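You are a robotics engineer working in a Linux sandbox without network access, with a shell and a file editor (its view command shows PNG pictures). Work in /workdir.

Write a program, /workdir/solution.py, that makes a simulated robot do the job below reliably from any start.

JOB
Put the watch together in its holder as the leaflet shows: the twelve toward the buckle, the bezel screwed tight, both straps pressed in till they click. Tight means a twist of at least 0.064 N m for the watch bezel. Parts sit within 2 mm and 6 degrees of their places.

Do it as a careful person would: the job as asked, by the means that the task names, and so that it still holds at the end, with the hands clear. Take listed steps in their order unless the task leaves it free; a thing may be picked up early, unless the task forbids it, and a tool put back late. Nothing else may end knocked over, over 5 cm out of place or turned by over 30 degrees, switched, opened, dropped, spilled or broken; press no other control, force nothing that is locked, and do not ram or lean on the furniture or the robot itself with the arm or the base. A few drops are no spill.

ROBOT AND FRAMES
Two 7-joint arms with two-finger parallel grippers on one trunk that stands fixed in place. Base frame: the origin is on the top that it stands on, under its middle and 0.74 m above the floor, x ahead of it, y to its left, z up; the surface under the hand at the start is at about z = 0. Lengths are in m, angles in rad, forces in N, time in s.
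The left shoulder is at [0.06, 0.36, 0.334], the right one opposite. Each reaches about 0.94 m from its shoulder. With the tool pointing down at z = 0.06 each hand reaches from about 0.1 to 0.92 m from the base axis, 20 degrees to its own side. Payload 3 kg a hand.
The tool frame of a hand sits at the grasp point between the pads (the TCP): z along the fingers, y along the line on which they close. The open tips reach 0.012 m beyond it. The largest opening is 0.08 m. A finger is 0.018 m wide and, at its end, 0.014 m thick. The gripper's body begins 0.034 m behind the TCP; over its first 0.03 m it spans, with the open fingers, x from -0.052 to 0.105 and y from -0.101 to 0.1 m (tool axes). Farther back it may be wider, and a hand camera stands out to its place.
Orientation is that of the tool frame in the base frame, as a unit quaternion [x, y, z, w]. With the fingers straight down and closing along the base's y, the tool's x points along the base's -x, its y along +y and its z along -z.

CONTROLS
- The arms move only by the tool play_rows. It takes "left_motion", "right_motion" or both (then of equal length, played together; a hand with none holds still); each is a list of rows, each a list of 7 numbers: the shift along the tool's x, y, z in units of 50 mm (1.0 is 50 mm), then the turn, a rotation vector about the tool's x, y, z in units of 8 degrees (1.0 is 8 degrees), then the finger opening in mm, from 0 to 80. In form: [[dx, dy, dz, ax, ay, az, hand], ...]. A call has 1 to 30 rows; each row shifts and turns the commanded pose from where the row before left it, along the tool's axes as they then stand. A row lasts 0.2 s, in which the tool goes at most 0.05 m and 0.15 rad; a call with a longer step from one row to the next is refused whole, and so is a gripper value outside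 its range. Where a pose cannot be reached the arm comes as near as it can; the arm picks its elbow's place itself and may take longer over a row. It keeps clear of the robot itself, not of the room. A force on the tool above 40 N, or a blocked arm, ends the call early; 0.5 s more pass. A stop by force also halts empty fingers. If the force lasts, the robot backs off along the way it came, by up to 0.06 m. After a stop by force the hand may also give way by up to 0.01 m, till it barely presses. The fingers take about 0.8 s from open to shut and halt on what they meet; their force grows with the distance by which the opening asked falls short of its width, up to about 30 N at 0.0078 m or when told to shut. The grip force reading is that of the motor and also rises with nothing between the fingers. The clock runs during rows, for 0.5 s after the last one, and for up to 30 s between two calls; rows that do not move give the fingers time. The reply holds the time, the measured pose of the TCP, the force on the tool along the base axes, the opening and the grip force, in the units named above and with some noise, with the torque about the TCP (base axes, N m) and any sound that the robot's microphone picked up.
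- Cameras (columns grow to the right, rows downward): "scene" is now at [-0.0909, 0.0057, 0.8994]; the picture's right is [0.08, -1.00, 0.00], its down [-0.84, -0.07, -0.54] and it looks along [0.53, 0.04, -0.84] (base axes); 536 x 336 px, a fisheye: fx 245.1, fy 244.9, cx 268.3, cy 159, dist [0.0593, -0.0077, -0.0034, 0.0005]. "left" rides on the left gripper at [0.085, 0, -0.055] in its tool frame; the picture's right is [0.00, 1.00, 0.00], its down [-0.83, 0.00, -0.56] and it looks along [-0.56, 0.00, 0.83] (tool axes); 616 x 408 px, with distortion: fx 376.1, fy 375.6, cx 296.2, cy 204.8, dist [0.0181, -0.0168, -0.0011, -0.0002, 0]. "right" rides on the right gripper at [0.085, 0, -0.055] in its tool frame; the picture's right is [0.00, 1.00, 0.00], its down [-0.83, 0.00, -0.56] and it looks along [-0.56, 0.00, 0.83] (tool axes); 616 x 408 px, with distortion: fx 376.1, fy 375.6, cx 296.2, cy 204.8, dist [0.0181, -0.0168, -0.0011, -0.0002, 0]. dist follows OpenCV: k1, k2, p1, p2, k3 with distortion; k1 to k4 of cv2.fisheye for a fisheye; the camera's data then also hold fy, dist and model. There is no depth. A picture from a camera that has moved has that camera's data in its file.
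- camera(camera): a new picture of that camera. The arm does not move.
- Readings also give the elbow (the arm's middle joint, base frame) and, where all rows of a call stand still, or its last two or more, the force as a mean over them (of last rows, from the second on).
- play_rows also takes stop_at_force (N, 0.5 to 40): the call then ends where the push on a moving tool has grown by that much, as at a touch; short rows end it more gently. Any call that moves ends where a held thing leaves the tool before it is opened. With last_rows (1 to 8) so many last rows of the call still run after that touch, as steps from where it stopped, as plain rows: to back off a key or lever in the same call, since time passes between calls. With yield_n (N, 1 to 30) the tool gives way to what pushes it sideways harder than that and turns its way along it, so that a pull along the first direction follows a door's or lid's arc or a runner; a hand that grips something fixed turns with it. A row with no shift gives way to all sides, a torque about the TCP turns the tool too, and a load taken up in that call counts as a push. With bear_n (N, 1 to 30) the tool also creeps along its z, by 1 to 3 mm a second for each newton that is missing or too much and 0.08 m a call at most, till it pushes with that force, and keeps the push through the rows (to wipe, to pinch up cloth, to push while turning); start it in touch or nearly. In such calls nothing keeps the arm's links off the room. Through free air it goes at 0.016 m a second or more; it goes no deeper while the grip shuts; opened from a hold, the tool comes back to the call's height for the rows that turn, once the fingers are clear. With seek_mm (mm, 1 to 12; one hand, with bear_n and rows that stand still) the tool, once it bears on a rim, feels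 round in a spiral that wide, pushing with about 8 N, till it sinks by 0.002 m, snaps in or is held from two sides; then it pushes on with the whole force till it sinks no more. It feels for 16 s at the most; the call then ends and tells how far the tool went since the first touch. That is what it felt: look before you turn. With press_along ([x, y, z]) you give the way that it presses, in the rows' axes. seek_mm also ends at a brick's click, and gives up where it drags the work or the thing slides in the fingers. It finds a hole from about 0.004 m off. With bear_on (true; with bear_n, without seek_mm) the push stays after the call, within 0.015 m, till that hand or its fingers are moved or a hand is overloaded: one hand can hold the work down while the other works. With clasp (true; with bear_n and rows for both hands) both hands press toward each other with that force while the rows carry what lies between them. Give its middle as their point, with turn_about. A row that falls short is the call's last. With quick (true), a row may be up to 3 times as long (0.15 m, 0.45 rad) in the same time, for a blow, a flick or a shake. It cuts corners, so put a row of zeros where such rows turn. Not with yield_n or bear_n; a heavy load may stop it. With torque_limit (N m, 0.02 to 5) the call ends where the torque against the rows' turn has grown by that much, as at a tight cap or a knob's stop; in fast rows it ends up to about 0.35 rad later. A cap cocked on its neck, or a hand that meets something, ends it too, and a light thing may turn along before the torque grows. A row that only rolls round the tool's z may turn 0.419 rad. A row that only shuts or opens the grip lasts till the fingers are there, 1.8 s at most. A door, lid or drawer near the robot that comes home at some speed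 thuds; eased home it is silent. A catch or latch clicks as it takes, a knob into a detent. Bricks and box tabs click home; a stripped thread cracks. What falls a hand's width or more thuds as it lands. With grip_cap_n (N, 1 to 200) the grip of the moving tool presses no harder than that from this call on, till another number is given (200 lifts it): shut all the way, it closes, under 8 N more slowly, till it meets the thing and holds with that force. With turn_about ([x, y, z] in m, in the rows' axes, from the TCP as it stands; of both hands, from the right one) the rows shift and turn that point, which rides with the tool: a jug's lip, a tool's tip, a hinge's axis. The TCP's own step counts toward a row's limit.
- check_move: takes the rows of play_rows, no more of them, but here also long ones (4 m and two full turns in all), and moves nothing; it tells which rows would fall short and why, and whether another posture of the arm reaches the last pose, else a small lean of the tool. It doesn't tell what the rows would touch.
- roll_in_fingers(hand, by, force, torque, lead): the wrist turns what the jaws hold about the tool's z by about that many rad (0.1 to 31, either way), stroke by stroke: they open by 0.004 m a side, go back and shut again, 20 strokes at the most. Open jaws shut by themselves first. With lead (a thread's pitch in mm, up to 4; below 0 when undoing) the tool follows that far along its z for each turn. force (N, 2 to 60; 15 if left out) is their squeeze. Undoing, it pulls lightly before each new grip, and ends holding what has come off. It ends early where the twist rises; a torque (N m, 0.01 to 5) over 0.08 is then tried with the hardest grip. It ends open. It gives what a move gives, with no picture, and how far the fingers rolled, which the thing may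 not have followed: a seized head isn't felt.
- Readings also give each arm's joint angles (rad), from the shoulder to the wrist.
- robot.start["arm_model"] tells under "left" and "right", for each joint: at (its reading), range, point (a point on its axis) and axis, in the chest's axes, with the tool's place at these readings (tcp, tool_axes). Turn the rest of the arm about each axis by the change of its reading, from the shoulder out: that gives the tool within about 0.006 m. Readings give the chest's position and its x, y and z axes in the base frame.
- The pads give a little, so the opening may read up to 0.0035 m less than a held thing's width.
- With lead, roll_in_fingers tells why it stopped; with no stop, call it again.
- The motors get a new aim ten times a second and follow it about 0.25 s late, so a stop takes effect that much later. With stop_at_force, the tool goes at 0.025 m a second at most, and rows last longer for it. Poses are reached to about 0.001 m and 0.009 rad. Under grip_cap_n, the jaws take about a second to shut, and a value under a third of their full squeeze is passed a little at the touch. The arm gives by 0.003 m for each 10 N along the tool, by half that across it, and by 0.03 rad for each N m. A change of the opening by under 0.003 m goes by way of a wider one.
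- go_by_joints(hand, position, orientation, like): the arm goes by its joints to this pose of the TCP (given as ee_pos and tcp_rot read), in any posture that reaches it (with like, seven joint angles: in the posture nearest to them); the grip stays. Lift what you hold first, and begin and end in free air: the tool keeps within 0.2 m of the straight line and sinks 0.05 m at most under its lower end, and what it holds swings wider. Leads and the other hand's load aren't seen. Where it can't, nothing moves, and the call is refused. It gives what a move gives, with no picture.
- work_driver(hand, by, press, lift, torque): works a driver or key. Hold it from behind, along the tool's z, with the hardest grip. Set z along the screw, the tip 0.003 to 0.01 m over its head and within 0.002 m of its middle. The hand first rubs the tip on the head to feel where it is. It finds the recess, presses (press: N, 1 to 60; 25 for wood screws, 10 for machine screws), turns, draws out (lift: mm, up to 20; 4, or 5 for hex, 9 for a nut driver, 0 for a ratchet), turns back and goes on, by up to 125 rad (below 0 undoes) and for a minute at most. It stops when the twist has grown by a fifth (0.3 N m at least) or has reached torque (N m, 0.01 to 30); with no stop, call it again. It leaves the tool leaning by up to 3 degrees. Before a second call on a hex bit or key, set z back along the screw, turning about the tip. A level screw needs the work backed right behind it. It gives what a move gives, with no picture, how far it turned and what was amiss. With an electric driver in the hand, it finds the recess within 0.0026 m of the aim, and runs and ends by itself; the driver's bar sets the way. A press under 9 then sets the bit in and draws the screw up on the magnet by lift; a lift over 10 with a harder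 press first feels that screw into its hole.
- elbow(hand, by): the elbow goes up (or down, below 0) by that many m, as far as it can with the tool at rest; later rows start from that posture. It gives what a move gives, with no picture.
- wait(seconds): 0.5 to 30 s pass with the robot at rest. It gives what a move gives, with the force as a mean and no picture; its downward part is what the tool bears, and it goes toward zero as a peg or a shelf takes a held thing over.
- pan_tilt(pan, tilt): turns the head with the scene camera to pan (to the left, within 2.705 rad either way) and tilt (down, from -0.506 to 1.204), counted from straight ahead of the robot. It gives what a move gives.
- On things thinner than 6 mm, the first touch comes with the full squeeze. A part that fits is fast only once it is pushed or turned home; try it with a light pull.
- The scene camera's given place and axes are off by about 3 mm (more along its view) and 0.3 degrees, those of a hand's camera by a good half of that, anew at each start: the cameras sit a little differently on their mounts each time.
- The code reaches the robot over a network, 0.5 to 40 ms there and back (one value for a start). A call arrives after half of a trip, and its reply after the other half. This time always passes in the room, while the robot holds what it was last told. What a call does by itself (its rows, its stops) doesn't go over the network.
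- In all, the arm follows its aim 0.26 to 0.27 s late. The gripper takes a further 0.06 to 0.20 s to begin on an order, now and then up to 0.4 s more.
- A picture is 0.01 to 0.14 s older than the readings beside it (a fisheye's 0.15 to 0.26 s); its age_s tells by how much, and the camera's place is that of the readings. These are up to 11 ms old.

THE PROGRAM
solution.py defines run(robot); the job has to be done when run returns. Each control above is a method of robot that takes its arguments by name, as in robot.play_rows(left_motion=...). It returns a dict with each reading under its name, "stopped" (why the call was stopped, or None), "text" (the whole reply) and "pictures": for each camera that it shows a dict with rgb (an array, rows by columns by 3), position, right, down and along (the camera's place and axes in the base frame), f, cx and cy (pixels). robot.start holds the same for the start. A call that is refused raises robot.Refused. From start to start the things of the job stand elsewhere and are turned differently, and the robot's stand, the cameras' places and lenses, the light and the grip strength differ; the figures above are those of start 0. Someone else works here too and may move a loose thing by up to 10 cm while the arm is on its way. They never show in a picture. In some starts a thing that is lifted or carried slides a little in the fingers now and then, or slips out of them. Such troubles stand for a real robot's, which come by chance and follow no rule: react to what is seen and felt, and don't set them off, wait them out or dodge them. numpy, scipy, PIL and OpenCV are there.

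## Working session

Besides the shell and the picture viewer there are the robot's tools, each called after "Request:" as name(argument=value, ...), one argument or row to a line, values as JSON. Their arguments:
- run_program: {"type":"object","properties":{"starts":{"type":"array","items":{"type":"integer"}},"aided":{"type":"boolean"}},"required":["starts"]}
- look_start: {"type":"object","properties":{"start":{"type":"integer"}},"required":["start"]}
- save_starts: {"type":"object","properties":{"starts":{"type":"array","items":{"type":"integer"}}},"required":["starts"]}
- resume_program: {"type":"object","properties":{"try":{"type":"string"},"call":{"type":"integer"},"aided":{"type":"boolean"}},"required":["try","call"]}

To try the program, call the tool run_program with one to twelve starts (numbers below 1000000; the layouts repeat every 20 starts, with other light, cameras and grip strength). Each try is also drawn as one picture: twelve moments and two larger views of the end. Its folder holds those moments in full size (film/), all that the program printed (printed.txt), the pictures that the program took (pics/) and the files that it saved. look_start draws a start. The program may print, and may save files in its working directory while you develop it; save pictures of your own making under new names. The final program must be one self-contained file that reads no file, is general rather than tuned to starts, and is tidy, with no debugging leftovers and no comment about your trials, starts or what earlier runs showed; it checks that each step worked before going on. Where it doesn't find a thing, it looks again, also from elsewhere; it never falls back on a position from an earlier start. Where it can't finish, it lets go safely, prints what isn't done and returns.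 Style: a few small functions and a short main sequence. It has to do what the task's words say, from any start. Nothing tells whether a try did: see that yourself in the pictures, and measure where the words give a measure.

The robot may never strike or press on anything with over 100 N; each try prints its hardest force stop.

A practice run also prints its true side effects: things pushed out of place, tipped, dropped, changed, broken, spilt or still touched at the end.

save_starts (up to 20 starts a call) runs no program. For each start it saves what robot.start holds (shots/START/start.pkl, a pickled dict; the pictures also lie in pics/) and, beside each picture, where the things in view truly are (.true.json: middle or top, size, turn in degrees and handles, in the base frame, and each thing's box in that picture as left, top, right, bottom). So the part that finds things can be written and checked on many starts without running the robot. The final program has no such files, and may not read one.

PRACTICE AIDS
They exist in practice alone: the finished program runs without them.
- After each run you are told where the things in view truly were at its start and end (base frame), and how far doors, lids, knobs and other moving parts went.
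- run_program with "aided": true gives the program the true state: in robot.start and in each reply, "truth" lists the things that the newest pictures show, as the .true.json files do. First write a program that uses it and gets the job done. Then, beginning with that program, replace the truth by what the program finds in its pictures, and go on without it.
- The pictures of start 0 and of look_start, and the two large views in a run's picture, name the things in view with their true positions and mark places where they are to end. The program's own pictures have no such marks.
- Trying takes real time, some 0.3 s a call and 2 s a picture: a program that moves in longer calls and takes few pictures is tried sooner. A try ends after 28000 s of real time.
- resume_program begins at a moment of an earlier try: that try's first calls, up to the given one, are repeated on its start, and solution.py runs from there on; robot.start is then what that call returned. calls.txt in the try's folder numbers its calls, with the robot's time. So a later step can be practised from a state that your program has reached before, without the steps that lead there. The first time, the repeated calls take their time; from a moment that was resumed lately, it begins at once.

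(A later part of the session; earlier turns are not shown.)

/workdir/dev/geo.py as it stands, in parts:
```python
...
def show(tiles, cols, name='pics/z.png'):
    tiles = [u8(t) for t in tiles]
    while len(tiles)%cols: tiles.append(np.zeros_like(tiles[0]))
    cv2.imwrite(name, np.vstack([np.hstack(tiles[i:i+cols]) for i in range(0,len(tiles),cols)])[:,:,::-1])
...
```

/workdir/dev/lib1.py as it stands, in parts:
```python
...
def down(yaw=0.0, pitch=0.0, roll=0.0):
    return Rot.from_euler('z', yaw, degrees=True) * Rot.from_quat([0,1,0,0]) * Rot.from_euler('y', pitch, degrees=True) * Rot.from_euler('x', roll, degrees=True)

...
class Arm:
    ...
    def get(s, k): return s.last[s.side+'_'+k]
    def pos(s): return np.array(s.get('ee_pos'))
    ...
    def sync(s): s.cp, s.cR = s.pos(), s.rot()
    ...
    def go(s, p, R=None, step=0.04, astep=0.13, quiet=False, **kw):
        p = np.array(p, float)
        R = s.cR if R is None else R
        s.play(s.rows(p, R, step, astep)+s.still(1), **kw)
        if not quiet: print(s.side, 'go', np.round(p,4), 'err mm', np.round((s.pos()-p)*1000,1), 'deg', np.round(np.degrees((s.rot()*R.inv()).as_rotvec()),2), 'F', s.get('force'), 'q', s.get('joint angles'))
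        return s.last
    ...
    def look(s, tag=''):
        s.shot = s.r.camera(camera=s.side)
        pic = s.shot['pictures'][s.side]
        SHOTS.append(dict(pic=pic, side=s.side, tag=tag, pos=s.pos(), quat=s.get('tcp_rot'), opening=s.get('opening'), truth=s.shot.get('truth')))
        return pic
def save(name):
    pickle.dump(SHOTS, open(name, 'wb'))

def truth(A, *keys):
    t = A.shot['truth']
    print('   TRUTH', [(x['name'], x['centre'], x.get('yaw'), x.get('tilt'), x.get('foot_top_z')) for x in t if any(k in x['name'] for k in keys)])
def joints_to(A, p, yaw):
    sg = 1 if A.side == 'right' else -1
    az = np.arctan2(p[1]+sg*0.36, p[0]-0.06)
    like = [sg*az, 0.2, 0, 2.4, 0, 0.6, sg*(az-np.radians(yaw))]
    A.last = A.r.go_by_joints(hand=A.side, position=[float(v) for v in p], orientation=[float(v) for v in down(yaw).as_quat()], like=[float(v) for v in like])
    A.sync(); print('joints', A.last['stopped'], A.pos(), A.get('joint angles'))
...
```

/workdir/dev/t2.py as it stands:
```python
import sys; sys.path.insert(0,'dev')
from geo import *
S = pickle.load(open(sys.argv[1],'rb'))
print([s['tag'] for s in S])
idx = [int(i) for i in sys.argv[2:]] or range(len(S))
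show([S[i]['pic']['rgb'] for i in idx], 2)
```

Request:
resume_program(
  try="runs/010_start8",
  call=14,
  aided=true,
)

```text
start 8: the program ran to its end; ended at 162 s after 143 calls; force stops 0; side effects: none; picture: runs/018_start8/film.png
truly, at the start (base frame, m): watch movement middle [0.303, 0.2, 0.026], turned -115.0 degrees; watch bezel middle [0.243, -0.068, 0.027], turned -90.0 degrees; buckle strap middle [0.367, -0.013, 0.024], turned -90.0 degrees; long watch strap middle [0.367, 0.211, 0.023], turned -90.0 degrees; watch leaflet middle [0.552, 0.184, 0.133], turned -89.0 degrees
truly, at the end (base frame, m): movement spacer ring middle [0.238, 0.1, 0.034], turned -130.0 degrees; watch movement middle [0.238, 0.1, 0.034], turned -89.0 degrees; watch glass middle [0.238, 0.099, 0.038], turned -90.0 degrees; watch bezel middle [0.243, -0.068, 0.027], turned -90.0 degrees; long watch strap middle [0.367, 0.211, 0.023], turned -90.0 degrees; open watch case middle [0.236, 0.1, 0.035], turned -90.0 degrees; watch board middle [0.288, 0.1, 0.018], turned -90.0 degrees; watch leaflet middle [0.552, 0.184, 0.133], turned -89.0 degrees
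 0.097, 0.045], -90.0, 0, [0.042, 0.048]), ('open watch case', [0.236, 0.1, 0.035], -90.0, 0, [0.029, 0.041])]
hand 44 0.0437 0.1 [0.0, 0.0, -0.7]
released [0.2381 0.0969 0.0561] F [0.0, 0.0, -0.7] [-0.03, -0.04, -0.02] T [0.01, -0.02, -0.02] open 0.0437 0.1  HEARD None
   TRUTH [('watch movement', [0.238, 0.1, 0.035], -89.0, 0, [0.032, 0.037]), ('open watch case', [0.236, 0.1, 0.035], -90.0, 0, [0.029, 0.041])]
   TRUTH [('watch movement', [0.238, 0.1, 0.035], -89.0, 0, [0.032, 0.037]), ('open watch case', [0.236, 0.1, 0.035], -90.0, 0, [0.029, 0.041])]
===== rim
settled in 11 [ 0.1 -0.5  0. ]
hand 0 0.0361 4.5 [0.3, -0.5, -0.2]
0.0361 4.8
STOP stopped in row 3 (right hand): the held thing left the tool; the commanded pose is now the measured one
settled in 39 [-0.6 -0.  -0.5]
   TRUTH [('open watch case', [0.236, 0.1, 0.035], -90.0, 0, [0.029, 0.041])]
hand 44 0.0446 0.0 [0.7, -0.5, -0.8]
released [0.2405 0.0996 0.0554] F [0.7, -0.5, -0.8] [-0.37, 0.09, 0.18] T [0.03, 0.02, -0.02] open 0.0446 0.0  HEARD None
   TRUTH [('open watch case', [0.236, 0.1, 0.035], -90.0, 0, [0.029, 0.041])]
   TRUTH [('open watch case', [0.236, 0.1, 0.035], -90.0, 0, [0.029, 0.041])]
settled in 1 [ 0.3  0.  -0.1]
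hand 36 0.0357 0.1 [-0.3, 1.1, 0.0]
squeeze [0.2383 0.1    0.0536] F [-0.3, 1.1, 0.0] [0.18, 0.07, -0.12] T [-0.05, 0.03, -0.01] open 0.0357 0.1  HEARD None
   TRUTH [('open watch case', [0.236, 0.1, 0.035], -90.0, 0, [0.029, 0.041])]
hand 33 0.0323 0.0 [0.2, -0.4, -0.8]
squeeze [0.2384 0.1    0.0535] F [0.2, -0.4, -0.8] [0.01, -0.23, -0.25] T [0.0, -0.03, 0.0] open 0.0323 0.0  HEARD None
   TRUTH [('open watch case', [0.236, 0.1, 0.035], -90.0, 0, [0.029, 0.041])]
hand 46 0.0459 0.0 [0.5, -0.1, -0.8]
   TRUTH [('open watch case', [0.236, 0.1, 0.035], -90.0, 0, [0.029, 0.041])]
===== glass
settled in 5 [0.1 0.2 0.1]
hand 0 0.0353 7.5 [-0.3, 0.1, 0.6]
0.0353 8.0
settled in 4 [-0.2  0.2 -0.2]
   TRUTH [('watch glass', [0.238, 0.103, 0.045], -90.0, 0, [0.044, 0.046]), ('open watch case', [0.236, 0.1, 0.035], -90.0, 0, [0.029, 0.041])]
hand 44 0.0436 0.1 [0.8, 0.4, 0.0]
released [0.2387 0.1034 0.0557] F [0.8, 0.4, 0.0] [-0.15, -0.02, 0.03] T [-0.02, 0.03, 0.03] open 0.0436 0.1  HEARD None
   TRUTH [('watch glass', [0.238, 0.099, 0.038], -90.0, 0, [0.037, 0.039]), ('open watch case', [0.236, 0.1, 0.035], -90.0, 0, [0.029, 0.041])]
   TRUTH [('watch glass', [0.238, 0.099, 0.038], -90.0, 0, [0.037, 0.039]), ('open watch case', [0.236, 0.1, 0.035], -90.0, 0, [0.029, 0.041])]
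```

```bash
cd /workdir; cut -c1-200 runs/018_start8/printed.txt
```

```text
===== spacer
settled in 13 [-0.1 -0.1  0.2]
   TRUTH [('movement spacer ring', [0.238, 0.103, 0.045], -130.0, 0, [0.042, 0.047]), ('open watch case', [0.236, 0.1, 0.035], -90.0, 0, [0.029, 0.041])]
hand 44 0.0438 0.0 [0.1, 0.0, -0.4]
released [0.2379 0.1029 0.0562] F [0.1, 0.0, -0.4] [0.01, 0.1, -0.31] T [0.0, 0.01, 0.01] open 0.0438 0.0  HEARD None
   TRUTH [('movement spacer ring', [0.238, 0.1, 0.034], -130.0, 0, [0.032, 0.036]), ('open watch case', [0.236, 0.1, 0.035], -90.0, 0, [0.029, 0.041])]
   TRUTH [('movement spacer ring', [0.238, 0.1, 0.034], -130.0, 0, [0.032, 0.036]), ('open watch case', [0.236, 0.1, 0.035], -90.0, 0, [0.029, 0.041])]
===== watch movement
settled in 2 [ 0.4 -0.4  0.1]
hand 0 0.0361 4.3 [-1.0, 0.3, -0.4]
0.0361 4.5
settled in 15 [ 0.1  -0.22  0.2 ]
   TRUTH [('watch movement', [0.238, 0.097, 0.045], -90.0, 0, [0.042, 0.048]), ('open watch case', [0.236, 0.1, 0.035], -90.0, 0, [0.029, 0.041])]
hand 44 0.0437 0.1 [0.0, 0.0, -0.7]
released [0.2381 0.0969 0.0561] F [0.0, 0.0, -0.7] [-0.03, -0.04, -0.02] T [0.01, -0.02, -0.02] open 0.0437 0.1  HEARD None
   TRUTH [('watch movement', [0.238, 0.1, 0.035], -89.0, 0, [0.032, 0.037]), ('open watch case', [0.236, 0.1, 0.035], -90.0, 0, [0.029, 0.041])]
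   TRUTH [('watch movement', [0.238, 0.1, 0.035], -89.0, 0, [0.032, 0.037]), ('open watch case', [0.236, 0.1, 0.035], -90.0, 0, [0.029, 0.041])]
===== rim
settled in 11 [ 0.1 -0.5  0. ]
hand 0 0.0361 4.5 [0.3, -0.5, -0.2]
0.0361 4.8
STOP stopped in row 3 (right hand): the held thing left the tool; the commanded pose is now the measured one
settled in 39 [-0.6 -0.  -0.5]
   TRUTH [('open watch case', [0.236, 0.1, 0.035], -90.0, 0, [0.029, 0.041])]
hand 44 0.0446 0.0 [0.7, -0.5, -0.8]
released [0.2405 0.0996 0.0554] F [0.7, -0.5, -0.8] [-0.37, 0.09, 0.18] T [0.03, 0.02, -0.02] open 0.0446 0.0  HEARD None
   TRUTH [('open watch case', [0.236, 0.1, 0.035], -90.0, 0, [0.029, 0.041])]
   TRUTH [('open watch case', [0.236, 0.1, 0.035], -90.0, 0, [0.029, 0.041])]
settled in 1 [ 0.3  0.  -0.1]
hand 36 0.0357 0.1 [-0.3, 1.1, 0.0]
squeeze [0.2383 0.1    0.0536] F [-0.3, 1.1, 0.0] [0.18, 0.07, -0.12] T [-0.05, 0.03, -0.01] open 0.0357 0.1  HEARD None
   TRUTH [('open watch case', [0.236, 0.1, 0.035], -90.0, 0, [0.029, 0.041])]
hand 33 0.0323 0.0 [0.2, -0.4, -0.8]
squeeze [0.2384 0.1    0.0535] F [0.2, -0.4, -0.8] [0.01, -0.23, -0.25] T [0.0, -0.03, 0.0] open 0.0323 0.0  HEARD None
   TRUTH [('open watch case', [0.236, 0.1, 0.035], -90.0, 0, [0.029, 0.041])]
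hand 46 0.0459 0.0 [0.5, -0.1, -0.8]
   TRUTH [('open watch case', [0.236, 0.1, 0.035], -90.0, 0, [0.029, 0.041])]
===== glass
settled in 5 [0.1 0.2 0.1]
hand 0 0.0353 7.5 [-0.3, 0.1, 0.6]
0.0353 8.0
settled in 4 [-0.2  0.2 -0.2]
   TRUTH [('watch glass', [0.238, 0.103, 0.045], -90.0, 0, [0.044, 0.046]), ('open watch case', [0.236, 0.1, 0.035], -90.0, 0, [0.029, 0.041])]
hand 44 0.0436 0.1 [0.8, 0.4, 0.0]
released [0.2387 0.1034 0.0557] F [0.8, 0.4, 0.0] [-0.15, -0.02, 0.03] T [-0.02, 0.03, 0.03] open 0.0436 0.1  HEARD None
   TRUTH [('watch glass', [0.238, 0.099, 0.038], -90.0, 0, [0.037, 0.039]), ('open watch case', [0.236, 0.1, 0.035], -90.0, 0, [0.029, 0.041])]
   TRUTH [('watch glass', [0.238, 0.099, 0.038], -90.0, 0, [0.037, 0.039]), ('open watch case', [0.236, 0.1, 0.035], -90.0, 0, [0.029, 0.041])]
```

```bash
cd /workdir; python dev/t2.py runs/018_start8/drop.pkl 6 8 11 14; sed -n 60,80p runs/018_start8/calls.txt; ls runs/018_start8 runs/018_start8/film
```

```text
['spacer low', 'spacer released', 'spacer top', 'watch movement low', 'watch movement released', 'watch movement top', 'rim low', 'rim released', 'rim top', 'rim squeezed', 'rim squeezed', 'rim top', 'glass low', 'glass released', 'glass top']
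60 65.0 s camera
61 66.6 s play_rows
62 66.6 s camera
63 68.3 s play_rows
64 69.7 s play_rows
65 70.6 s play_rows
66 71.6 s play_rows
67 72.5 s play_rows
68 73.5 s play_rows
69 74.4 s play_rows
70 75.3 s play_rows
71 76.3 s play_rows
72 77.2 s play_rows
73 78.2 s play_rows
74 79.1 s play_rows
75 80.1 s play_rows
76 81.8 s play_rows
77 83.0 s play_rows
78 84.0 s play_rows
79 86.2 s play_rows
80 87.9 s play_rows
runs/018_start8:
calls.txt
drop.pkl
film
film.png
pics
printed.txt
solution.py

runs/018_start8/film:
00_20s.png
01_31s.png
02_43s.png
03_56s.png
04_67s.png
05_78s.png
06_95s.png
07_107s.png
08_119s.png
09_133s.png
10_148s.png
11_162s.png
```

View /workdir/pics/z.png

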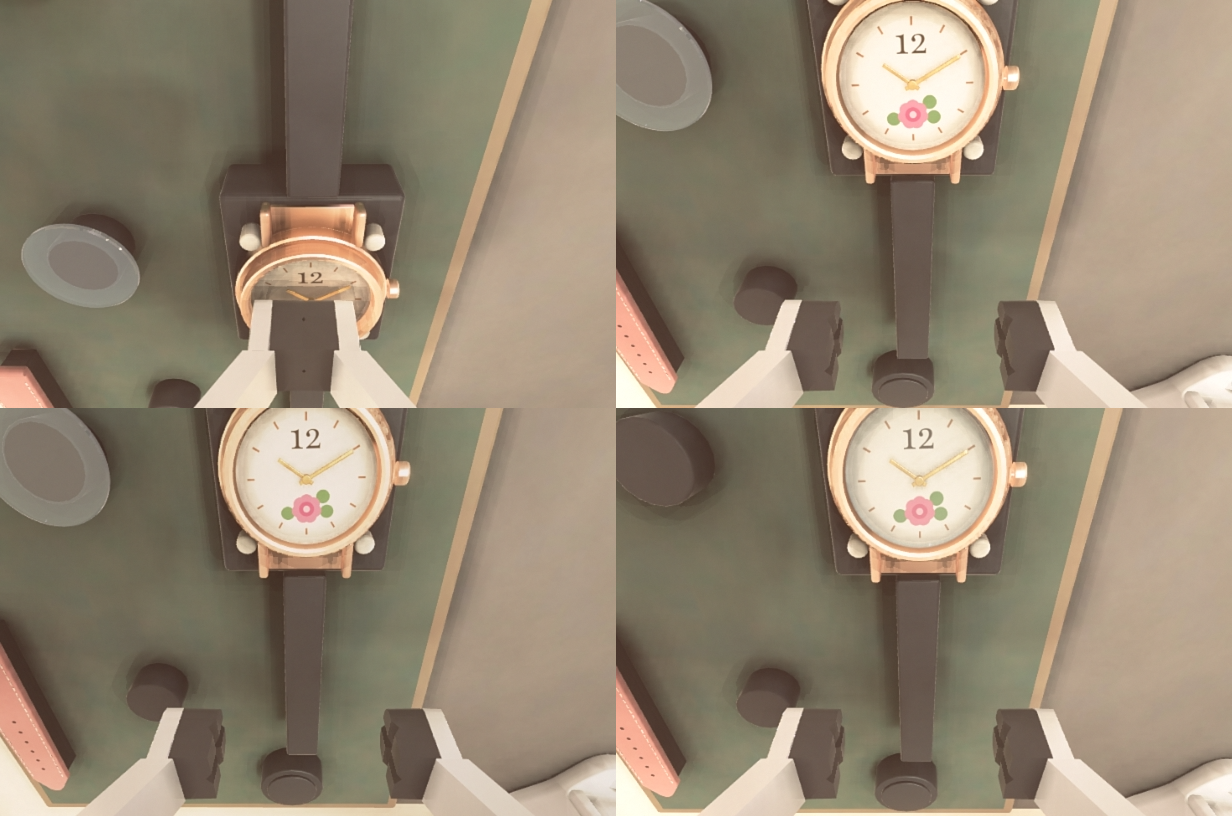

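View /workdir/runs/018_start8/film.png

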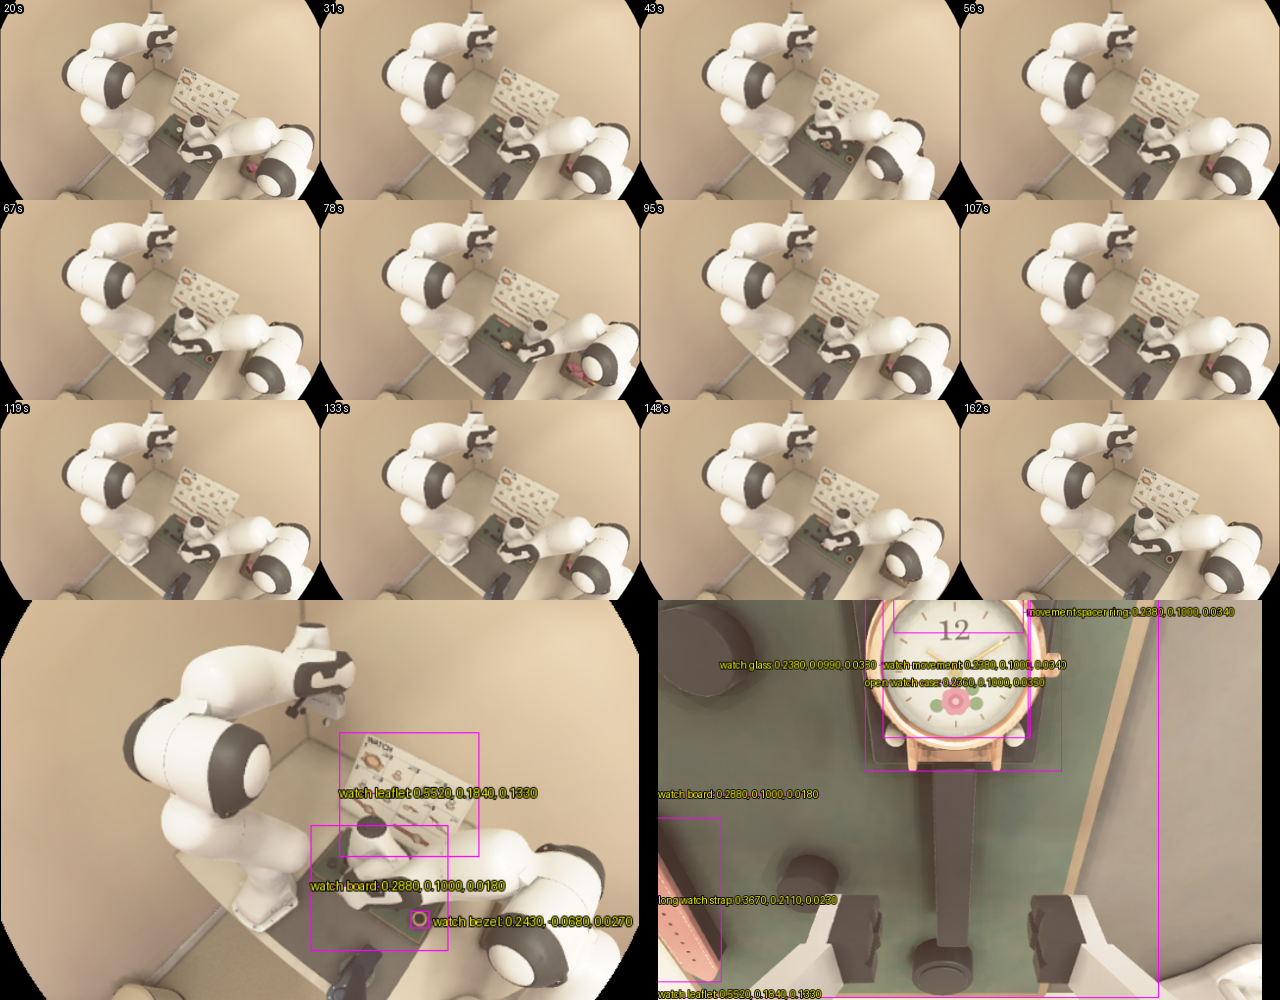

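```bash
cd /workdir; cat dev/lib1.py > solution.py; cat >> solution.py <<'EOF'

def run(robot):
    A = Arm(robot, 'right'); A.grip = 0
    print(robot.start['text'])
    A.look('now'); truth(A, 'rim')
    p = A.pos()
    A.grip = 60
    A.go([p[0], p[1]+0.05, 0.1], down(90)); A.look('top'); truth(A, 'rim')
    A.go([p[0]+0.03, p[1], 0.07], down(0)); A.look('side'); truth(A, 'rim')
    A.go([p[0], p[1], 0.06], down(0)); A.look('side'); truth(A, 'rim')
    save('drop.pkl')
EOF
```

```text
(no output)
```

Request:
resume_program(
  try="runs/018_start8",
  call=78,
  aided=true,
)

```text
start 8: the program ran to its end; ended at 89 s after 7 calls; force stops 0; side effects: none; picture: runs/019_start8/film.png
truly, at the start (base frame, m): watch movement middle [0.303, 0.2, 0.026], turned -115.0 degrees; watch bezel middle [0.243, -0.068, 0.027], turned -90.0 degrees; buckle strap middle [0.367, -0.013, 0.024], turned -90.0 degrees; long watch strap middle [0.367, 0.211, 0.023], turned -90.0 degrees; watch leaflet middle [0.552, 0.184, 0.133], turned -89.0 degrees
truly, at the end (base frame, m): watch movement middle [0.238, 0.1, 0.035], turned -90.0 degrees; dial rim middle [0.295, 0.001, 0.021], turned -94.0 degrees; watch glass middle [0.313, 0.1, 0.024], turned -90.0 degrees; watch bezel middle [0.243, -0.068, 0.027], turned -90.0 degrees; buckle strap middle [0.367, -0.013, 0.024], turned -90.0 degrees; long watch strap middle [0.367, 0.211, 0.023], turned -90.0 degrees; watch board middle [0.288, 0.1, 0.018], turned -90.0 degrees; open watch case middle [0.236, 0.1, 0.035], turned -90.0 degrees; watch leaflet middle [0.552, 0.184, 0.133], turned -89.0 degrees; pink polishing cloth middle [0.341, -0.384, 0.04]; cloth basket middle [0.423, -0.4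, 0.04], turned -90.0 degrees
t: 83.9
left_ee_pos: [0.4504, 0.4994, 0.3801]
left_tcp_rot: [0.0, 1.0, 0.0, 0.0]
left_force: [0.7, 0.3, 0.4]
left_ft_torque: [-0.01, -0.02, 0.02]
left_opening: 0.0799
left_finger_force: 0.1
left_joint angles: [-0.323, -0.442, -0.017, 2.396, -0.009, 1.185, -0.337]
left_elbow: [0.0002, 0.3434, 0.6538]
right_ee_pos: [0.3015, -0.0003, 0.0441]
right_tcp_rot: [-0.706, 0.708, -0.001, -0.001]
right_force: [0.6, -0.8, -0.2]
right_ft_torque: [-0.01, -0.02, 0.02]
right_opening: 0.0259
right_finger_force: 0.1
right_joint angles: [1.004, 0.325, -0.019, 2.59, 0.026, 0.227, -0.611]
right_elbow: [0.1587, -0.2117, 0.607]
right joints allow a turn about the tool's z of: [3.491, -3.84]
chest position: [-0.0002, -0.0, 0.3342]
chest axes: [[1.0, 0.0, 0.0], [0.0, 1.0, 0.0], [0.0, 0.0, 1.0]]
head pan, tilt: [0.661, 0.892]
stopped in row 3 (right hand): the held thing left the tool; the commanded pose is now the measured one
   TRUTH [('dial rim', [0.295, 0.001, 0.021], -94.0, 39, [0.008, 0.035])]
right go [0.3015 0.0497 0.1   ] err mm [0.6 0.  1.7] deg [-0.16  0.    0.  ] F [0.4, 0.6, 0.1] q [1.049, 0.23, -0.01, 2.478, 0.005, 0.435, -0.536]
   TRUTH [('dial rim', [0.295, 0.001, 0.021], -94.0, 39, [0.008, 0.035])]
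right go [ 0.3315 -0.0003  0.07  ] err mm [0.4 1.1 0. ] deg [ 0.   -0.11  0.23] F [1.0, 0.1, 0.1] q [1.255, 0.29, -0.286, 2.543, 0.246, 0.33, 0.744]
   TRUTH [('dial rim', [0.295, 0.001, 0.021], -94.0, 39, [0.008, 0.035])]
right go [ 0.3015 -0.0003  0.06  ] err mm [1.4 0.8 1. ] deg [ 0.   -0.11  0.23] F [-0.7, -0.1, 0.3] q [1.29, 0.286, -0.26, 2.594, 0.258, 0.281, 0.787]
   TRUTH [('dial rim', [0.295, 0.001, 0.021], -94.0, 39, [0.008, 0.035])]
```

```bash
cd /workdir; cut -c1-200 runs/019_start8/printed.txt; python dev/t2.py runs/019_start8/drop.pkl
```

```text
t: 83.9
left_ee_pos: [0.4504, 0.4994, 0.3801]
left_tcp_rot: [0.0, 1.0, 0.0, 0.0]
left_force: [0.7, 0.3, 0.4]
left_ft_torque: [-0.01, -0.02, 0.02]
left_opening: 0.0799
left_finger_force: 0.1
left_joint angles: [-0.323, -0.442, -0.017, 2.396, -0.009, 1.185, -0.337]
left_elbow: [0.0002, 0.3434, 0.6538]
right_ee_pos: [0.3015, -0.0003, 0.0441]
right_tcp_rot: [-0.706, 0.708, -0.001, -0.001]
right_force: [0.6, -0.8, -0.2]
right_ft_torque: [-0.01, -0.02, 0.02]
right_opening: 0.0259
right_finger_force: 0.1
right_joint angles: [1.004, 0.325, -0.019, 2.59, 0.026, 0.227, -0.611]
right_elbow: [0.1587, -0.2117, 0.607]
right joints allow a turn about the tool's z of: [3.491, -3.84]
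chest position: [-0.0002, -0.0, 0.3342]
chest axes: [[1.0, 0.0, 0.0], [0.0, 1.0, 0.0], [0.0, 0.0, 1.0]]
head pan, tilt: [0.661, 0.892]
stopped in row 3 (right hand): the held thing left the tool; the commanded pose is now the measured one
   TRUTH [('dial rim', [0.295, 0.001, 0.021], -94.0, 39, [0.008, 0.035])]
right go [0.3015 0.0497 0.1   ] err mm [0.6 0.  1.7] deg [-0.16  0.    0.  ] F [0.4, 0.6, 0.1] q [1.049, 0.23, -0.01, 2.478, 0.005, 0.435, -0.536]
   TRUTH [('dial rim', [0.295, 0.001, 0.021], -94.0, 39, [0.008, 0.035])]
right go [ 0.3315 -0.0003  0.07  ] err mm [0.4 1.1 0. ] deg [ 0.   -0.11  0.23] F [1.0, 0.1, 0.1] q [1.255, 0.29, -0.286, 2.543, 0.246, 0.33, 0.744]
   TRUTH [('dial rim', [0.295, 0.001, 0.021], -94.0, 39, [0.008, 0.035])]
right go [ 0.3015 -0.0003  0.06  ] err mm [1.4 0.8 1. ] deg [ 0.   -0.11  0.23] F [-0.7, -0.1, 0.3] q [1.29, 0.286, -0.26, 2.594, 0.258, 0.281, 0.787]
   TRUTH [('dial rim', [0.295, 0.001, 0.021], -94.0, 39, [0.008, 0.035])]
['now', 'top', 'side', 'side']
```

View /workdir/pics/z.png

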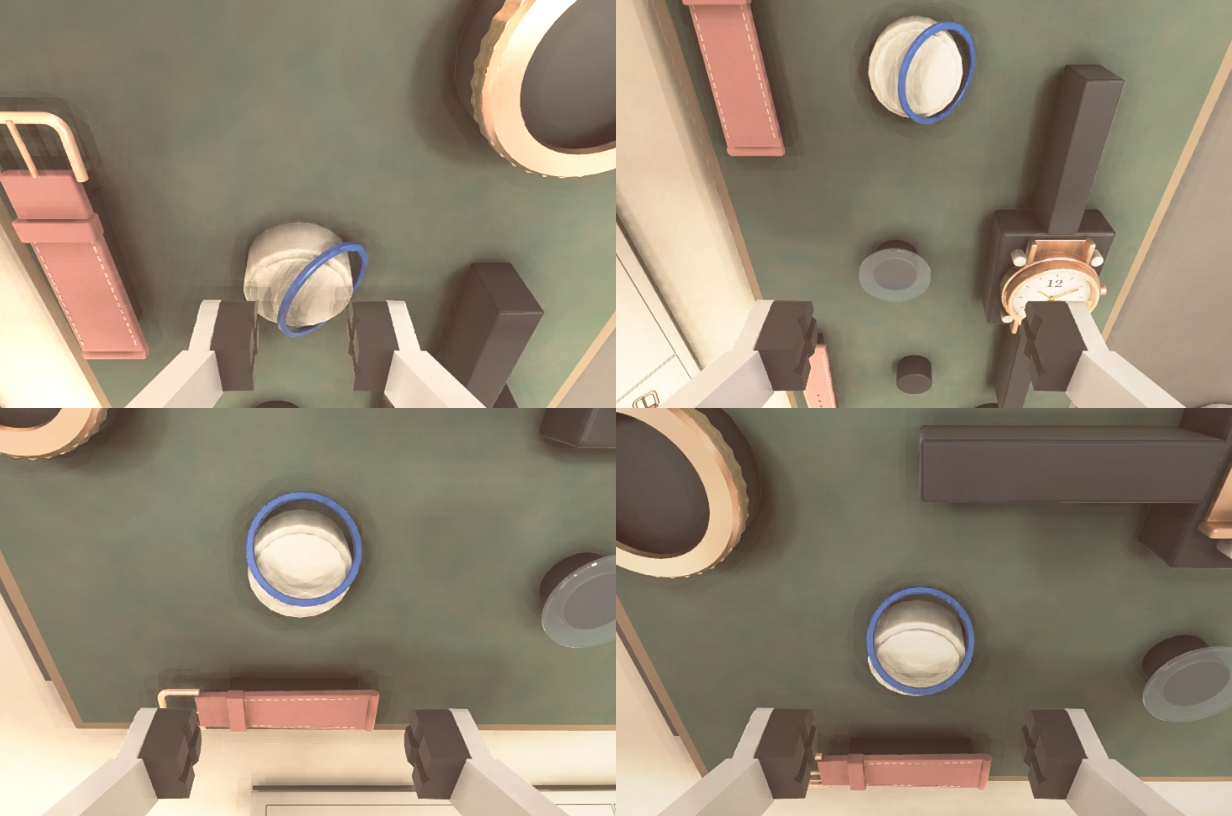

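```bash
cd /workdir; cat > dev/t4.py <<'EOF'
import sys; sys.path.insert(0,'dev')
from geo import *
T=[]
for k,side in ((0,'right'),(3,'left'),(8,'right'),(11,'left'),(14,'right'),(17,'left')):
    s = pickle.load(open(f'shots/{k}/start.pkl','rb'))
    im = s['pictures'][side]['rgb']
    t = np.hstack([im[275:408,60:185], im[275:408,415:540]])
    T.append(cv2.resize(t,None,fx=2.5,fy=2.5,interpolation=cv2.INTER_CUBIC))
show(T,2)
EOF
python dev/t4.py; cat dev/t1.py
```

```text
from geo import *
S=pickle.load(open('/workdir/runs/007_start0/cal0.pkl','rb'))
V=[View(s['pic']) for s in S]
# far-side silhouettes of discs: glass, dial, rim
objs={'dial':([0.303,0.1,0.028],0.018,[1,6,8,9,10,12,13], lambda p:-p.mean(-1)),
      'glass':([0.313,0.0,0.025],0.018,[1,2,4,6,8,14,15], lambda p:-(p[...,2])),
      'spacer':([0.243,0.165,0.0275],0.018,[10,11], lambda p:-p.mean(-1)),
      'rim':([0.303,-0.1,0.025],0.018,[4,8,9,16,17], lambda p:-(p[...,2]-p[...,0]))}
names=list(objs)
x=np.r_[np.zeros(6), np.concatenate([[*objs[n][0],objs[n][1]] for n in names])]
for span in (0.004,0.002,0.001,0.001):
    obs=[]
    for j,n in enumerate(names):
        c=x[6+4*j:9+4*j]; r=x[9+4*j]
        for i in objs[n][2]:
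            v=V[i].set(x[:6])
            d=c-v.p; a0=np.arctan2(d[1],d[0])
            a=a0+np.radians(np.arange(-95,96,4))
            uv,g,_,_=edges(v,c,r,a,span,objs[n][3])
            m=(g>0.4*np.median(g))&((uv[:,1]<305)|((uv[:,0]>160)&(uv[:,0]<440)&(i!=9))|(uv[:,0]<60)|(uv[:,0]>540)|((i==9)&(abs(uv[:,0]-300)>80)))
            obs.append((j,i,uv[m]))
    def res(x, split=False):
        out=[]
        for j,i,uv in obs:
            c=x[6+4*j:9+4*j]; r=x[9+4*j]
            P=V[i].set(x[:6]).hit(uv,c[2])
            out.append((np.hypot(*(P-c)[:,:2].T)-r)*1000/0.05)
        if split: return out
        return np.r_[np.concatenate(out), x[:3]/0.002, x[3:6]/0.003]
    x=least_squares(res,x,loss='soft_l1',x_scale=0.001).x
print(x[:3]*1000,np.degrees(x[3:6])); print(names); print(x[6:].reshape(-1,4)*1000)
for (j,i,uv),r in zip(obs,res(x,True)): print(names[j],i,len(r),np.round([np.median(r)*.05,np.std(r)*.05],3))
np.save('/workdir/dev/fix0R.npy',x[:6])
for v in V: v.set(x[:6])
R=Rot.from_quat(S[0]['quat']); print('true cam in tool', R.inv().apply(V[0].p-S[0]['pos'])*1000, R.inv().apply(V[0].R[:,2]))
show([V[i].top([0.236,0,0.041],0.032,0.0001) for i in (0,1,6,2,3,7)],3,'/workdir/pics/z.png')
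```

View /workdir/pics/z.png

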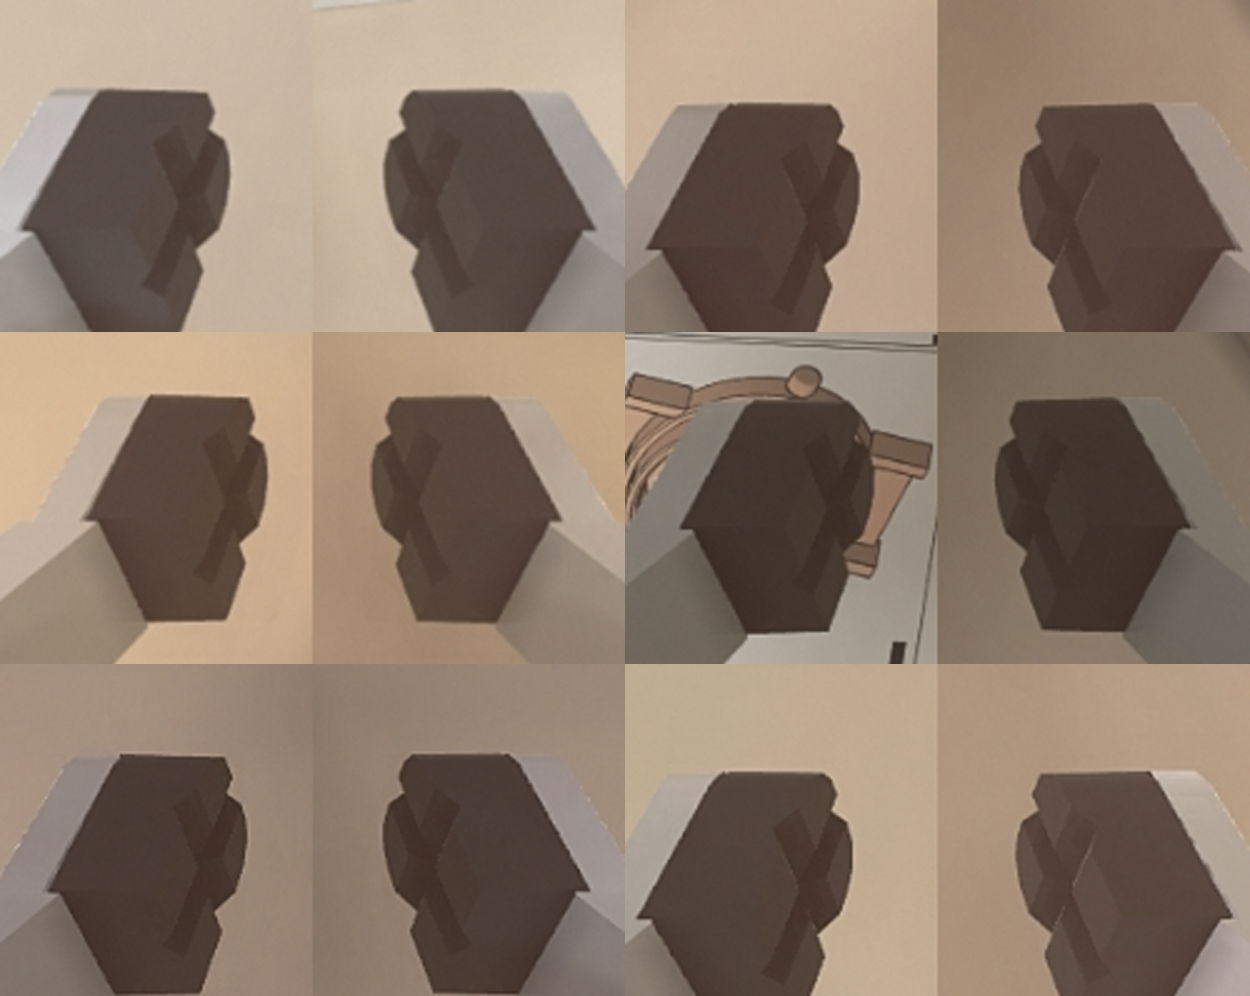

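```bash
cd /workdir; cat dev/lib1.py > solution.py; cat >> solution.py <<'EOF'

def park(A, like=None):
    sg = 1 if A.side == 'right' else -1
    A.last = A.r.go_by_joints(hand=A.side, position=[0.40, -sg*0.42, 0.58], orientation=[0,1,0,0], like=like or [0,-0.3,0,1.8,0,1.5,0]); A.sync()
    print('park', A.last['stopped'], A.pos(), A.get('joint angles'), A.get('elbow'))
def ok(A, *poses):
    cp, cR = A.cp, A.cR
    rows = []
    for p, R in poses: rows += A.rows(np.array(p, float), R, 0.08, 0.4)
    A.cp, A.cR = cp, cR
    r = A.r.check_move(**{A.side+'_motion': rows})
    return 'every row is in reach' in r['text'], r['text']
def run(robot):
    L = Arm(robot, 'left'); R = Arm(robot, 'right')
    for A in (L, R):
        A.go([A.pos()[0], A.pos()[1], 0.42]); park(A)
    robot.camera(camera='scene')
    Bs = [(0.2875,0),(0.2375,0.1),(0.1875,0.05),(0.2375,0.05),(0.2875,0.1),(0.2875,0.05),(0.2875,0.15),(0.2875,0.2),(0.2375,0)]
    lean = Rot.from_euler('y', -12, degrees=True)
    joints_to(R, [0.3,0.05,0.33], 90); R.go([0.3,0.05,0.12]); robot.camera(camera='scene')
    for B in Bs:
        B = np.array([*B, 0]); out = []
        P = B+[-0.045,0.165,0]
        for yaw in (60,90,120,150,180):
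            good, text = ok(R, (P+[0,0,0.08], down(yaw)), (P+[0,0,0.032], down(yaw)))
            out.append(int(good))
            if not good and yaw == 150: print('   ', text[:400].replace('\n',' | '))
        P = B+[0.0795,-0.094,0]; C = B+[-0.0495,-0.051,0]
        s1 = ok(R, (P+[0,0,0.08], lean*down(90)), (P+[0,0,0.03], lean*down(90)))[0]; s2 = ok(R, (C+[0,0,0.08], lean*down(90)), (C+[0,0,0.04], lean*down(90)))[0]
        C = B+[-0.0495,0,0]
        cs = [int(ok(R, (C+[0,0,0.08], down(y)), (C+[0,0,0.05], down(y)))[0]) for y in (0,45,135,180)]
        print('R', B, 'spacer', out, 'strap', s1, s2, 'case', cs)
    R.go([0.3,0.05,0.33]); park(R)
    joints_to(L, [0.3,-0.0,0.33], -90); L.go([0.3,0.0,0.12]); robot.camera(camera='scene')
    for B in Bs:
        B = np.array([*B, 0]); out = []
        if B[1] > 0.06: continue
        P = B+[-0.045,-0.168,0]
        for yaw in (-60,-90,-120,-150,-180):
            good, text = ok(L, (P+[0,0,0.08], down(yaw)), (P+[0,0,0.035], down(yaw)))
            out.append(int(good))
            if not good and yaw == -150: print('   ', text[:400].replace('\n',' | '))
        P = B+[0.0795,0.084,0]; C = B+[-0.0495,0.051,0]
        s1 = ok(L, (P+[0,0,0.08], lean*down(-90)), (P+[0,0,0.03], lean*down(-90)))[0]; s2 = ok(L, (C+[0,0,0.08], lean*down(-90)), (C+[0,0,0.04], lean*down(-90)))[0]
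        print('L', B, 'bezel', out, 'long strap', s1, s2)
    L.go([0.3,0.0,0.33]); park(L)
EOF
```

```text
(no output)
```

Request:
run_program(
  starts=[0],
  aided=true,
)

```text
start 0: the program ran to its end; ended at 28 s after 149 calls; force stops 0; side effects: none; picture: runs/020_start0/film.png
truly, at the start (base frame, m): watch movement middle [0.303, 0.1, 0.026], turned -115.0 degrees; watch bezel middle [0.243, -0.168, 0.027], turned -90.0 degrees; buckle strap middle [0.367, -0.113, 0.024], turned -90.0 degrees; long watch strap middle [0.367, 0.111, 0.023], turned -90.0 degrees; watch leaflet middle [0.549, -0.047, 0.133], turned -81.0 degrees
truly, at the end (base frame, m): watch movement middle [0.303, 0.1, 0.026], turned -115.0 degrees; watch bezel middle [0.243, -0.168, 0.027], turned -90.0 degrees; buckle strap middle [0.367, -0.113, 0.024], turned -90.0 degrees; long watch strap middle [0.367, 0.111, 0.023], turned -90.0 degrees
59, 0.6428]
right go [ 0.5834 -0.2128  0.42  ] err mm [ 2.  -0.6  0.5] deg [0. 0. 0.] F [-0.2, 0.4, 0.4] q [0.19, -0.054, 0.08, 1.904, 0.005, 1.292, 0.269]
park None [ 0.3995 -0.4203  0.5803] [-0.147, -0.595, -0.017, 2.0, -0.012, 1.733, -0.168] [-0.0482, -0.3461, 0.6424]
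joints None [0.2996 0.0501 0.3297] [1.002, -0.213, 0.04, 2.314, 0.002, 1.04, -0.531]
right go [0.3  0.05 0.12] err mm [-0.6  1.1  1.6] deg [ 0.32  0.32 -0.16] F [0.1, 0.0, 0.5] q [0.974, 0.176, 0.066, 2.485, -0.024, 0.478, -0.508]
R [0.2875 0.     0.    ] spacer [1, 1, 1, 1, 1] strap True True case [1, 1, 1, 1]
R [0.2375 0.1    0.    ] spacer [0, 0, 1, 1, 0] strap True True case [1, 1, 1, 1]
    right hand would fall short: row 3 (row 3: the arm would meet the other arm; short by 0.008 m and 0.035 rad; another posture of the arm reaches the last pose)
R [0.1875 0.05   0.    ] spacer [0, 0, 0, 0, 0] strap True False case [1, 1, 1, 1]
R [0.2375 0.05   0.    ] spacer [0, 1, 1, 1, 1] strap True True case [1, 1, 1, 1]
R [0.2875 0.1    0.    ] spacer [0, 1, 1, 1, 1] strap True True case [1, 1, 1, 1]
R [0.2875 0.05   0.    ] spacer [1, 1, 1, 1, 1] strap True True case [1, 1, 1, 1]
R [0.2875 0.15   0.    ] spacer [0, 0, 1, 1, 1] strap True True case [1, 1, 1, 1]
R [0.2875 0.2    0.    ] spacer [0, 0, 0, 1, 1] strap True True case [1, 1, 1, 1]
R [0.2375 0.     0.    ] spacer [1, 1, 1, 1, 1] strap True True case [1, 1, 1, 1]
right go [0.3  0.05 0.33] err mm [ 0.3  0.7 -2.9] deg [ 0.24  0.24 -0.16] F [0.6, 0.4, 0.2] q [1.019, -0.209, 0.021, 2.32, 0.005, 1.03, -0.532]
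park None [ 0.3997 -0.4207  0.5798] [-0.148, -0.593, -0.017, 1.998, -0.009, 1.737, -0.169] [-0.0476, -0.3445, 0.6432]
joints None [ 0.2995 -0.0004  0.3298] [0.976, -0.342, 0.01, 2.442, 0.002, 1.044, -0.59]
left go [0.3  0.   0.12] err mm [ 1.2  0.7 -0.8] deg [-0.16  0.16  0.16] F [-0.5, -0.3, -0.3] q [0.946, 0.089, 0.033, 2.623, -0.005, 0.431, -0.588]
L [0.2875 0.     0.    ] bezel [1, 1, 1, 1, 1] long strap True True
L [0.1875 0.05   0.    ] bezel [1, 1, 1, 1, 1] long strap True True
L [0.2375 0.05   0.    ] bezel [1, 1, 1, 1, 1] long strap True True
L [0.2875 0.05   0.    ] bezel [1, 1, 1, 1, 1] long strap True True
L [0.2375 0.     0.    ] bezel [1, 1, 1, 1, 1] long strap True True
left go [0.3  0.   0.33] err mm [0.8 2.7 2.6] deg [-0.16  0.16  0.16] F [0.8, -0.8, 0.6] q [0.976, -0.351, 0.002, 2.442, 0.002, 1.051, -0.595]
park None [0.3997 0.4204 0.5805] [-0.145, -0.592, -0.021, 1.995, -0.009, 1.738, -0.164] [-0.0487, 0.3473, 0.6394]
```

```bash
cd /workdir; cut -c1-420 runs/020_start0/printed.txt; ls runs/020_start0/pics
```

```text
left go [0.5067 0.2658 0.42  ] err mm [-2.  -0.8  0.3] deg [0. 0. 0.] F [-0.4, -0.2, -0.1] q [0.082, -0.333, 0.112, 2.196, 0.038, 1.278, 0.178]
park None [0.3997 0.4201 0.5807] [-0.145, -0.593, -0.019, 1.997, -0.009, 1.737, -0.168] [-0.0449, 0.3459, 0.6428]
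right go [ 0.5834 -0.2128  0.42  ] err mm [ 2.  -0.6  0.5] deg [0. 0. 0.] F [-0.2, 0.4, 0.4] q [0.19, -0.054, 0.08, 1.904, 0.005, 1.292, 0.269]
park None [ 0.3995 -0.4203  0.5803] [-0.147, -0.595, -0.017, 2.0, -0.012, 1.733, -0.168] [-0.0482, -0.3461, 0.6424]
joints None [0.2996 0.0501 0.3297] [1.002, -0.213, 0.04, 2.314, 0.002, 1.04, -0.531]
right go [0.3  0.05 0.12] err mm [-0.6  1.1  1.6] deg [ 0.32  0.32 -0.16] F [0.1, 0.0, 0.5] q [0.974, 0.176, 0.066, 2.485, -0.024, 0.478, -0.508]
R [0.2875 0.     0.    ] spacer [1, 1, 1, 1, 1] strap True True case [1, 1, 1, 1]
R [0.2375 0.1    0.    ] spacer [0, 0, 1, 1, 0] strap True True case [1, 1, 1, 1]
    right hand would fall short: row 3 (row 3: the arm would meet the other arm; short by 0.008 m and 0.035 rad; another posture of the arm reaches the last pose)
R [0.1875 0.05   0.    ] spacer [0, 0, 0, 0, 0] strap True False case [1, 1, 1, 1]
R [0.2375 0.05   0.    ] spacer [0, 1, 1, 1, 1] strap True True case [1, 1, 1, 1]
R [0.2875 0.1    0.    ] spacer [0, 1, 1, 1, 1] strap True True case [1, 1, 1, 1]
R [0.2875 0.05   0.    ] spacer [1, 1, 1, 1, 1] strap True True case [1, 1, 1, 1]
R [0.2875 0.15   0.    ] spacer [0, 0, 1, 1, 1] strap True True case [1, 1, 1, 1]
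R [0.2875 0.2    0.    ] spacer [0, 0, 0, 1, 1] strap True True case [1, 1, 1, 1]
R [0.2375 0.     0.    ] spacer [1, 1, 1, 1, 1] strap True True case [1, 1, 1, 1]
right go [0.3  0.05 0.33] err mm [ 0.3  0.7 -2.9] deg [ 0.24  0.24 -0.16] F [0.6, 0.4, 0.2] q [1.019, -0.209, 0.021, 2.32, 0.005, 1.03, -0.532]
park None [ 0.3997 -0.4207  0.5798] [-0.148, -0.593, -0.017, 1.998, -0.009, 1.737, -0.169] [-0.0476, -0.3445, 0.6432]
joints None [ 0.2995 -0.0004  0.3298] [0.976, -0.342, 0.01, 2.442, 0.002, 1.044, -0.59]
left go [0.3  0.   0.12] err mm [ 1.2  0.7 -0.8] deg [-0.16  0.16  0.16] F [-0.5, -0.3, -0.3] q [0.946, 0.089, 0.033, 2.623, -0.005, 0.431, -0.588]
L [0.2875 0.     0.    ] bezel [1, 1, 1, 1, 1] long strap True True
L [0.1875 0.05   0.    ] bezel [1, 1, 1, 1, 1] long strap True True
L [0.2375 0.05   0.    ] bezel [1, 1, 1, 1, 1] long strap True True
L [0.2875 0.05   0.    ] bezel [1, 1, 1, 1, 1] long strap True True
L [0.2375 0.     0.    ] bezel [1, 1, 1, 1, 1] long strap True True
left go [0.3  0.   0.33] err mm [0.8 2.7 2.6] deg [-0.16  0.16  0.16] F [0.8, -0.8, 0.6] q [0.976, -0.351, 0.002, 2.442, 0.002, 1.051, -0.595]
park None [0.3997 0.4204 0.5805] [-0.145, -0.592, -0.021, 1.995, -0.009, 1.738, -0.164] [-0.0487, 0.3473, 0.6394]
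000_left.json
000_left.png
000_right.json
000_right.png
000_scene.json
000_scene.png
006_scene.json
006_scene.png
009_scene.json
009_scene.png
115_scene.json
115_scene.png
```

```bash
cd /workdir; python - <<'EOF'
s = open('solution.py').read()
s = s[:s.index('def run(robot):')] + '''
def run(robot):
    L = Arm(robot, 'left'); R = Arm(robot, 'right')
    for A in (L, R):
        A.go([A.pos()[0], A.pos()[1], 0.42]); park(A)
    lean = Rot.from_euler('y', -12, degrees=True)
    joints_to(R, [0.3,0.05,0.33], 90); R.go([0.3,0.05,0.12])
    for B in [(0.1875,0.05),(0.2375,0.1),(0.2875,0.15),(0.2875,0.2)]:
        B = np.array([*B, 0])
        P = B+[-0.045,0.165,0]
        az = np.arctan2(P[1]-0.36, P[0]-0.06)
        park(L, [-az, -0.6, az, 2.0, 0, 1.7, 0])
        robot.camera(camera='scene')
        for off in ((0,0,0.032), (0,0,0.085), (0,0.05,0.085), (0,-0.05,0.085), (0.03,0.04,0.1), (0.03,-0.04,0.1)):
            out = []
            for yaw in (60,90,105,120,135,150,165,180):
                Q = P+down(yaw).apply([off[0],off[1],0])
                good, text = ok(R, (Q+[0,0,0.1], down(yaw)), (Q+[0,0,off[2]], down(yaw)))
                out.append(int(good))
            print('R', B, off, 'spacer', out)
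    C = np.array([0.1875-0.0495,0.05-0.051,0])
    print(ok(R, (C+[0,0,0.08], lean*down(90)), (C+[0,0,0.04], lean*down(90))))
    R.go([0.3,0.05,0.33]); park(R)
    joints_to(L, [0.3,-0.0,0.33], -90); L.go([0.3,0.0,0.12])
    print(ok(L, (C+[0,0,0.08], lean*down(-90)), (C+[0,0,0.04], lean*down(-90))))
    print(ok(L, (C+[0,0,0.08], down(-90)), (C+[0,0,0.04], down(-90))))
    C[1] += 0.102
    print(ok(L, (C+[0,0,0.08], lean*down(-90)), (C+[0,0,0.04], lean*down(-90))))
    L.go([0.3,0.0,0.33]); park(L)
'''
open('solution.py','w').write(s)
EOF
```

```text
(no output)
```

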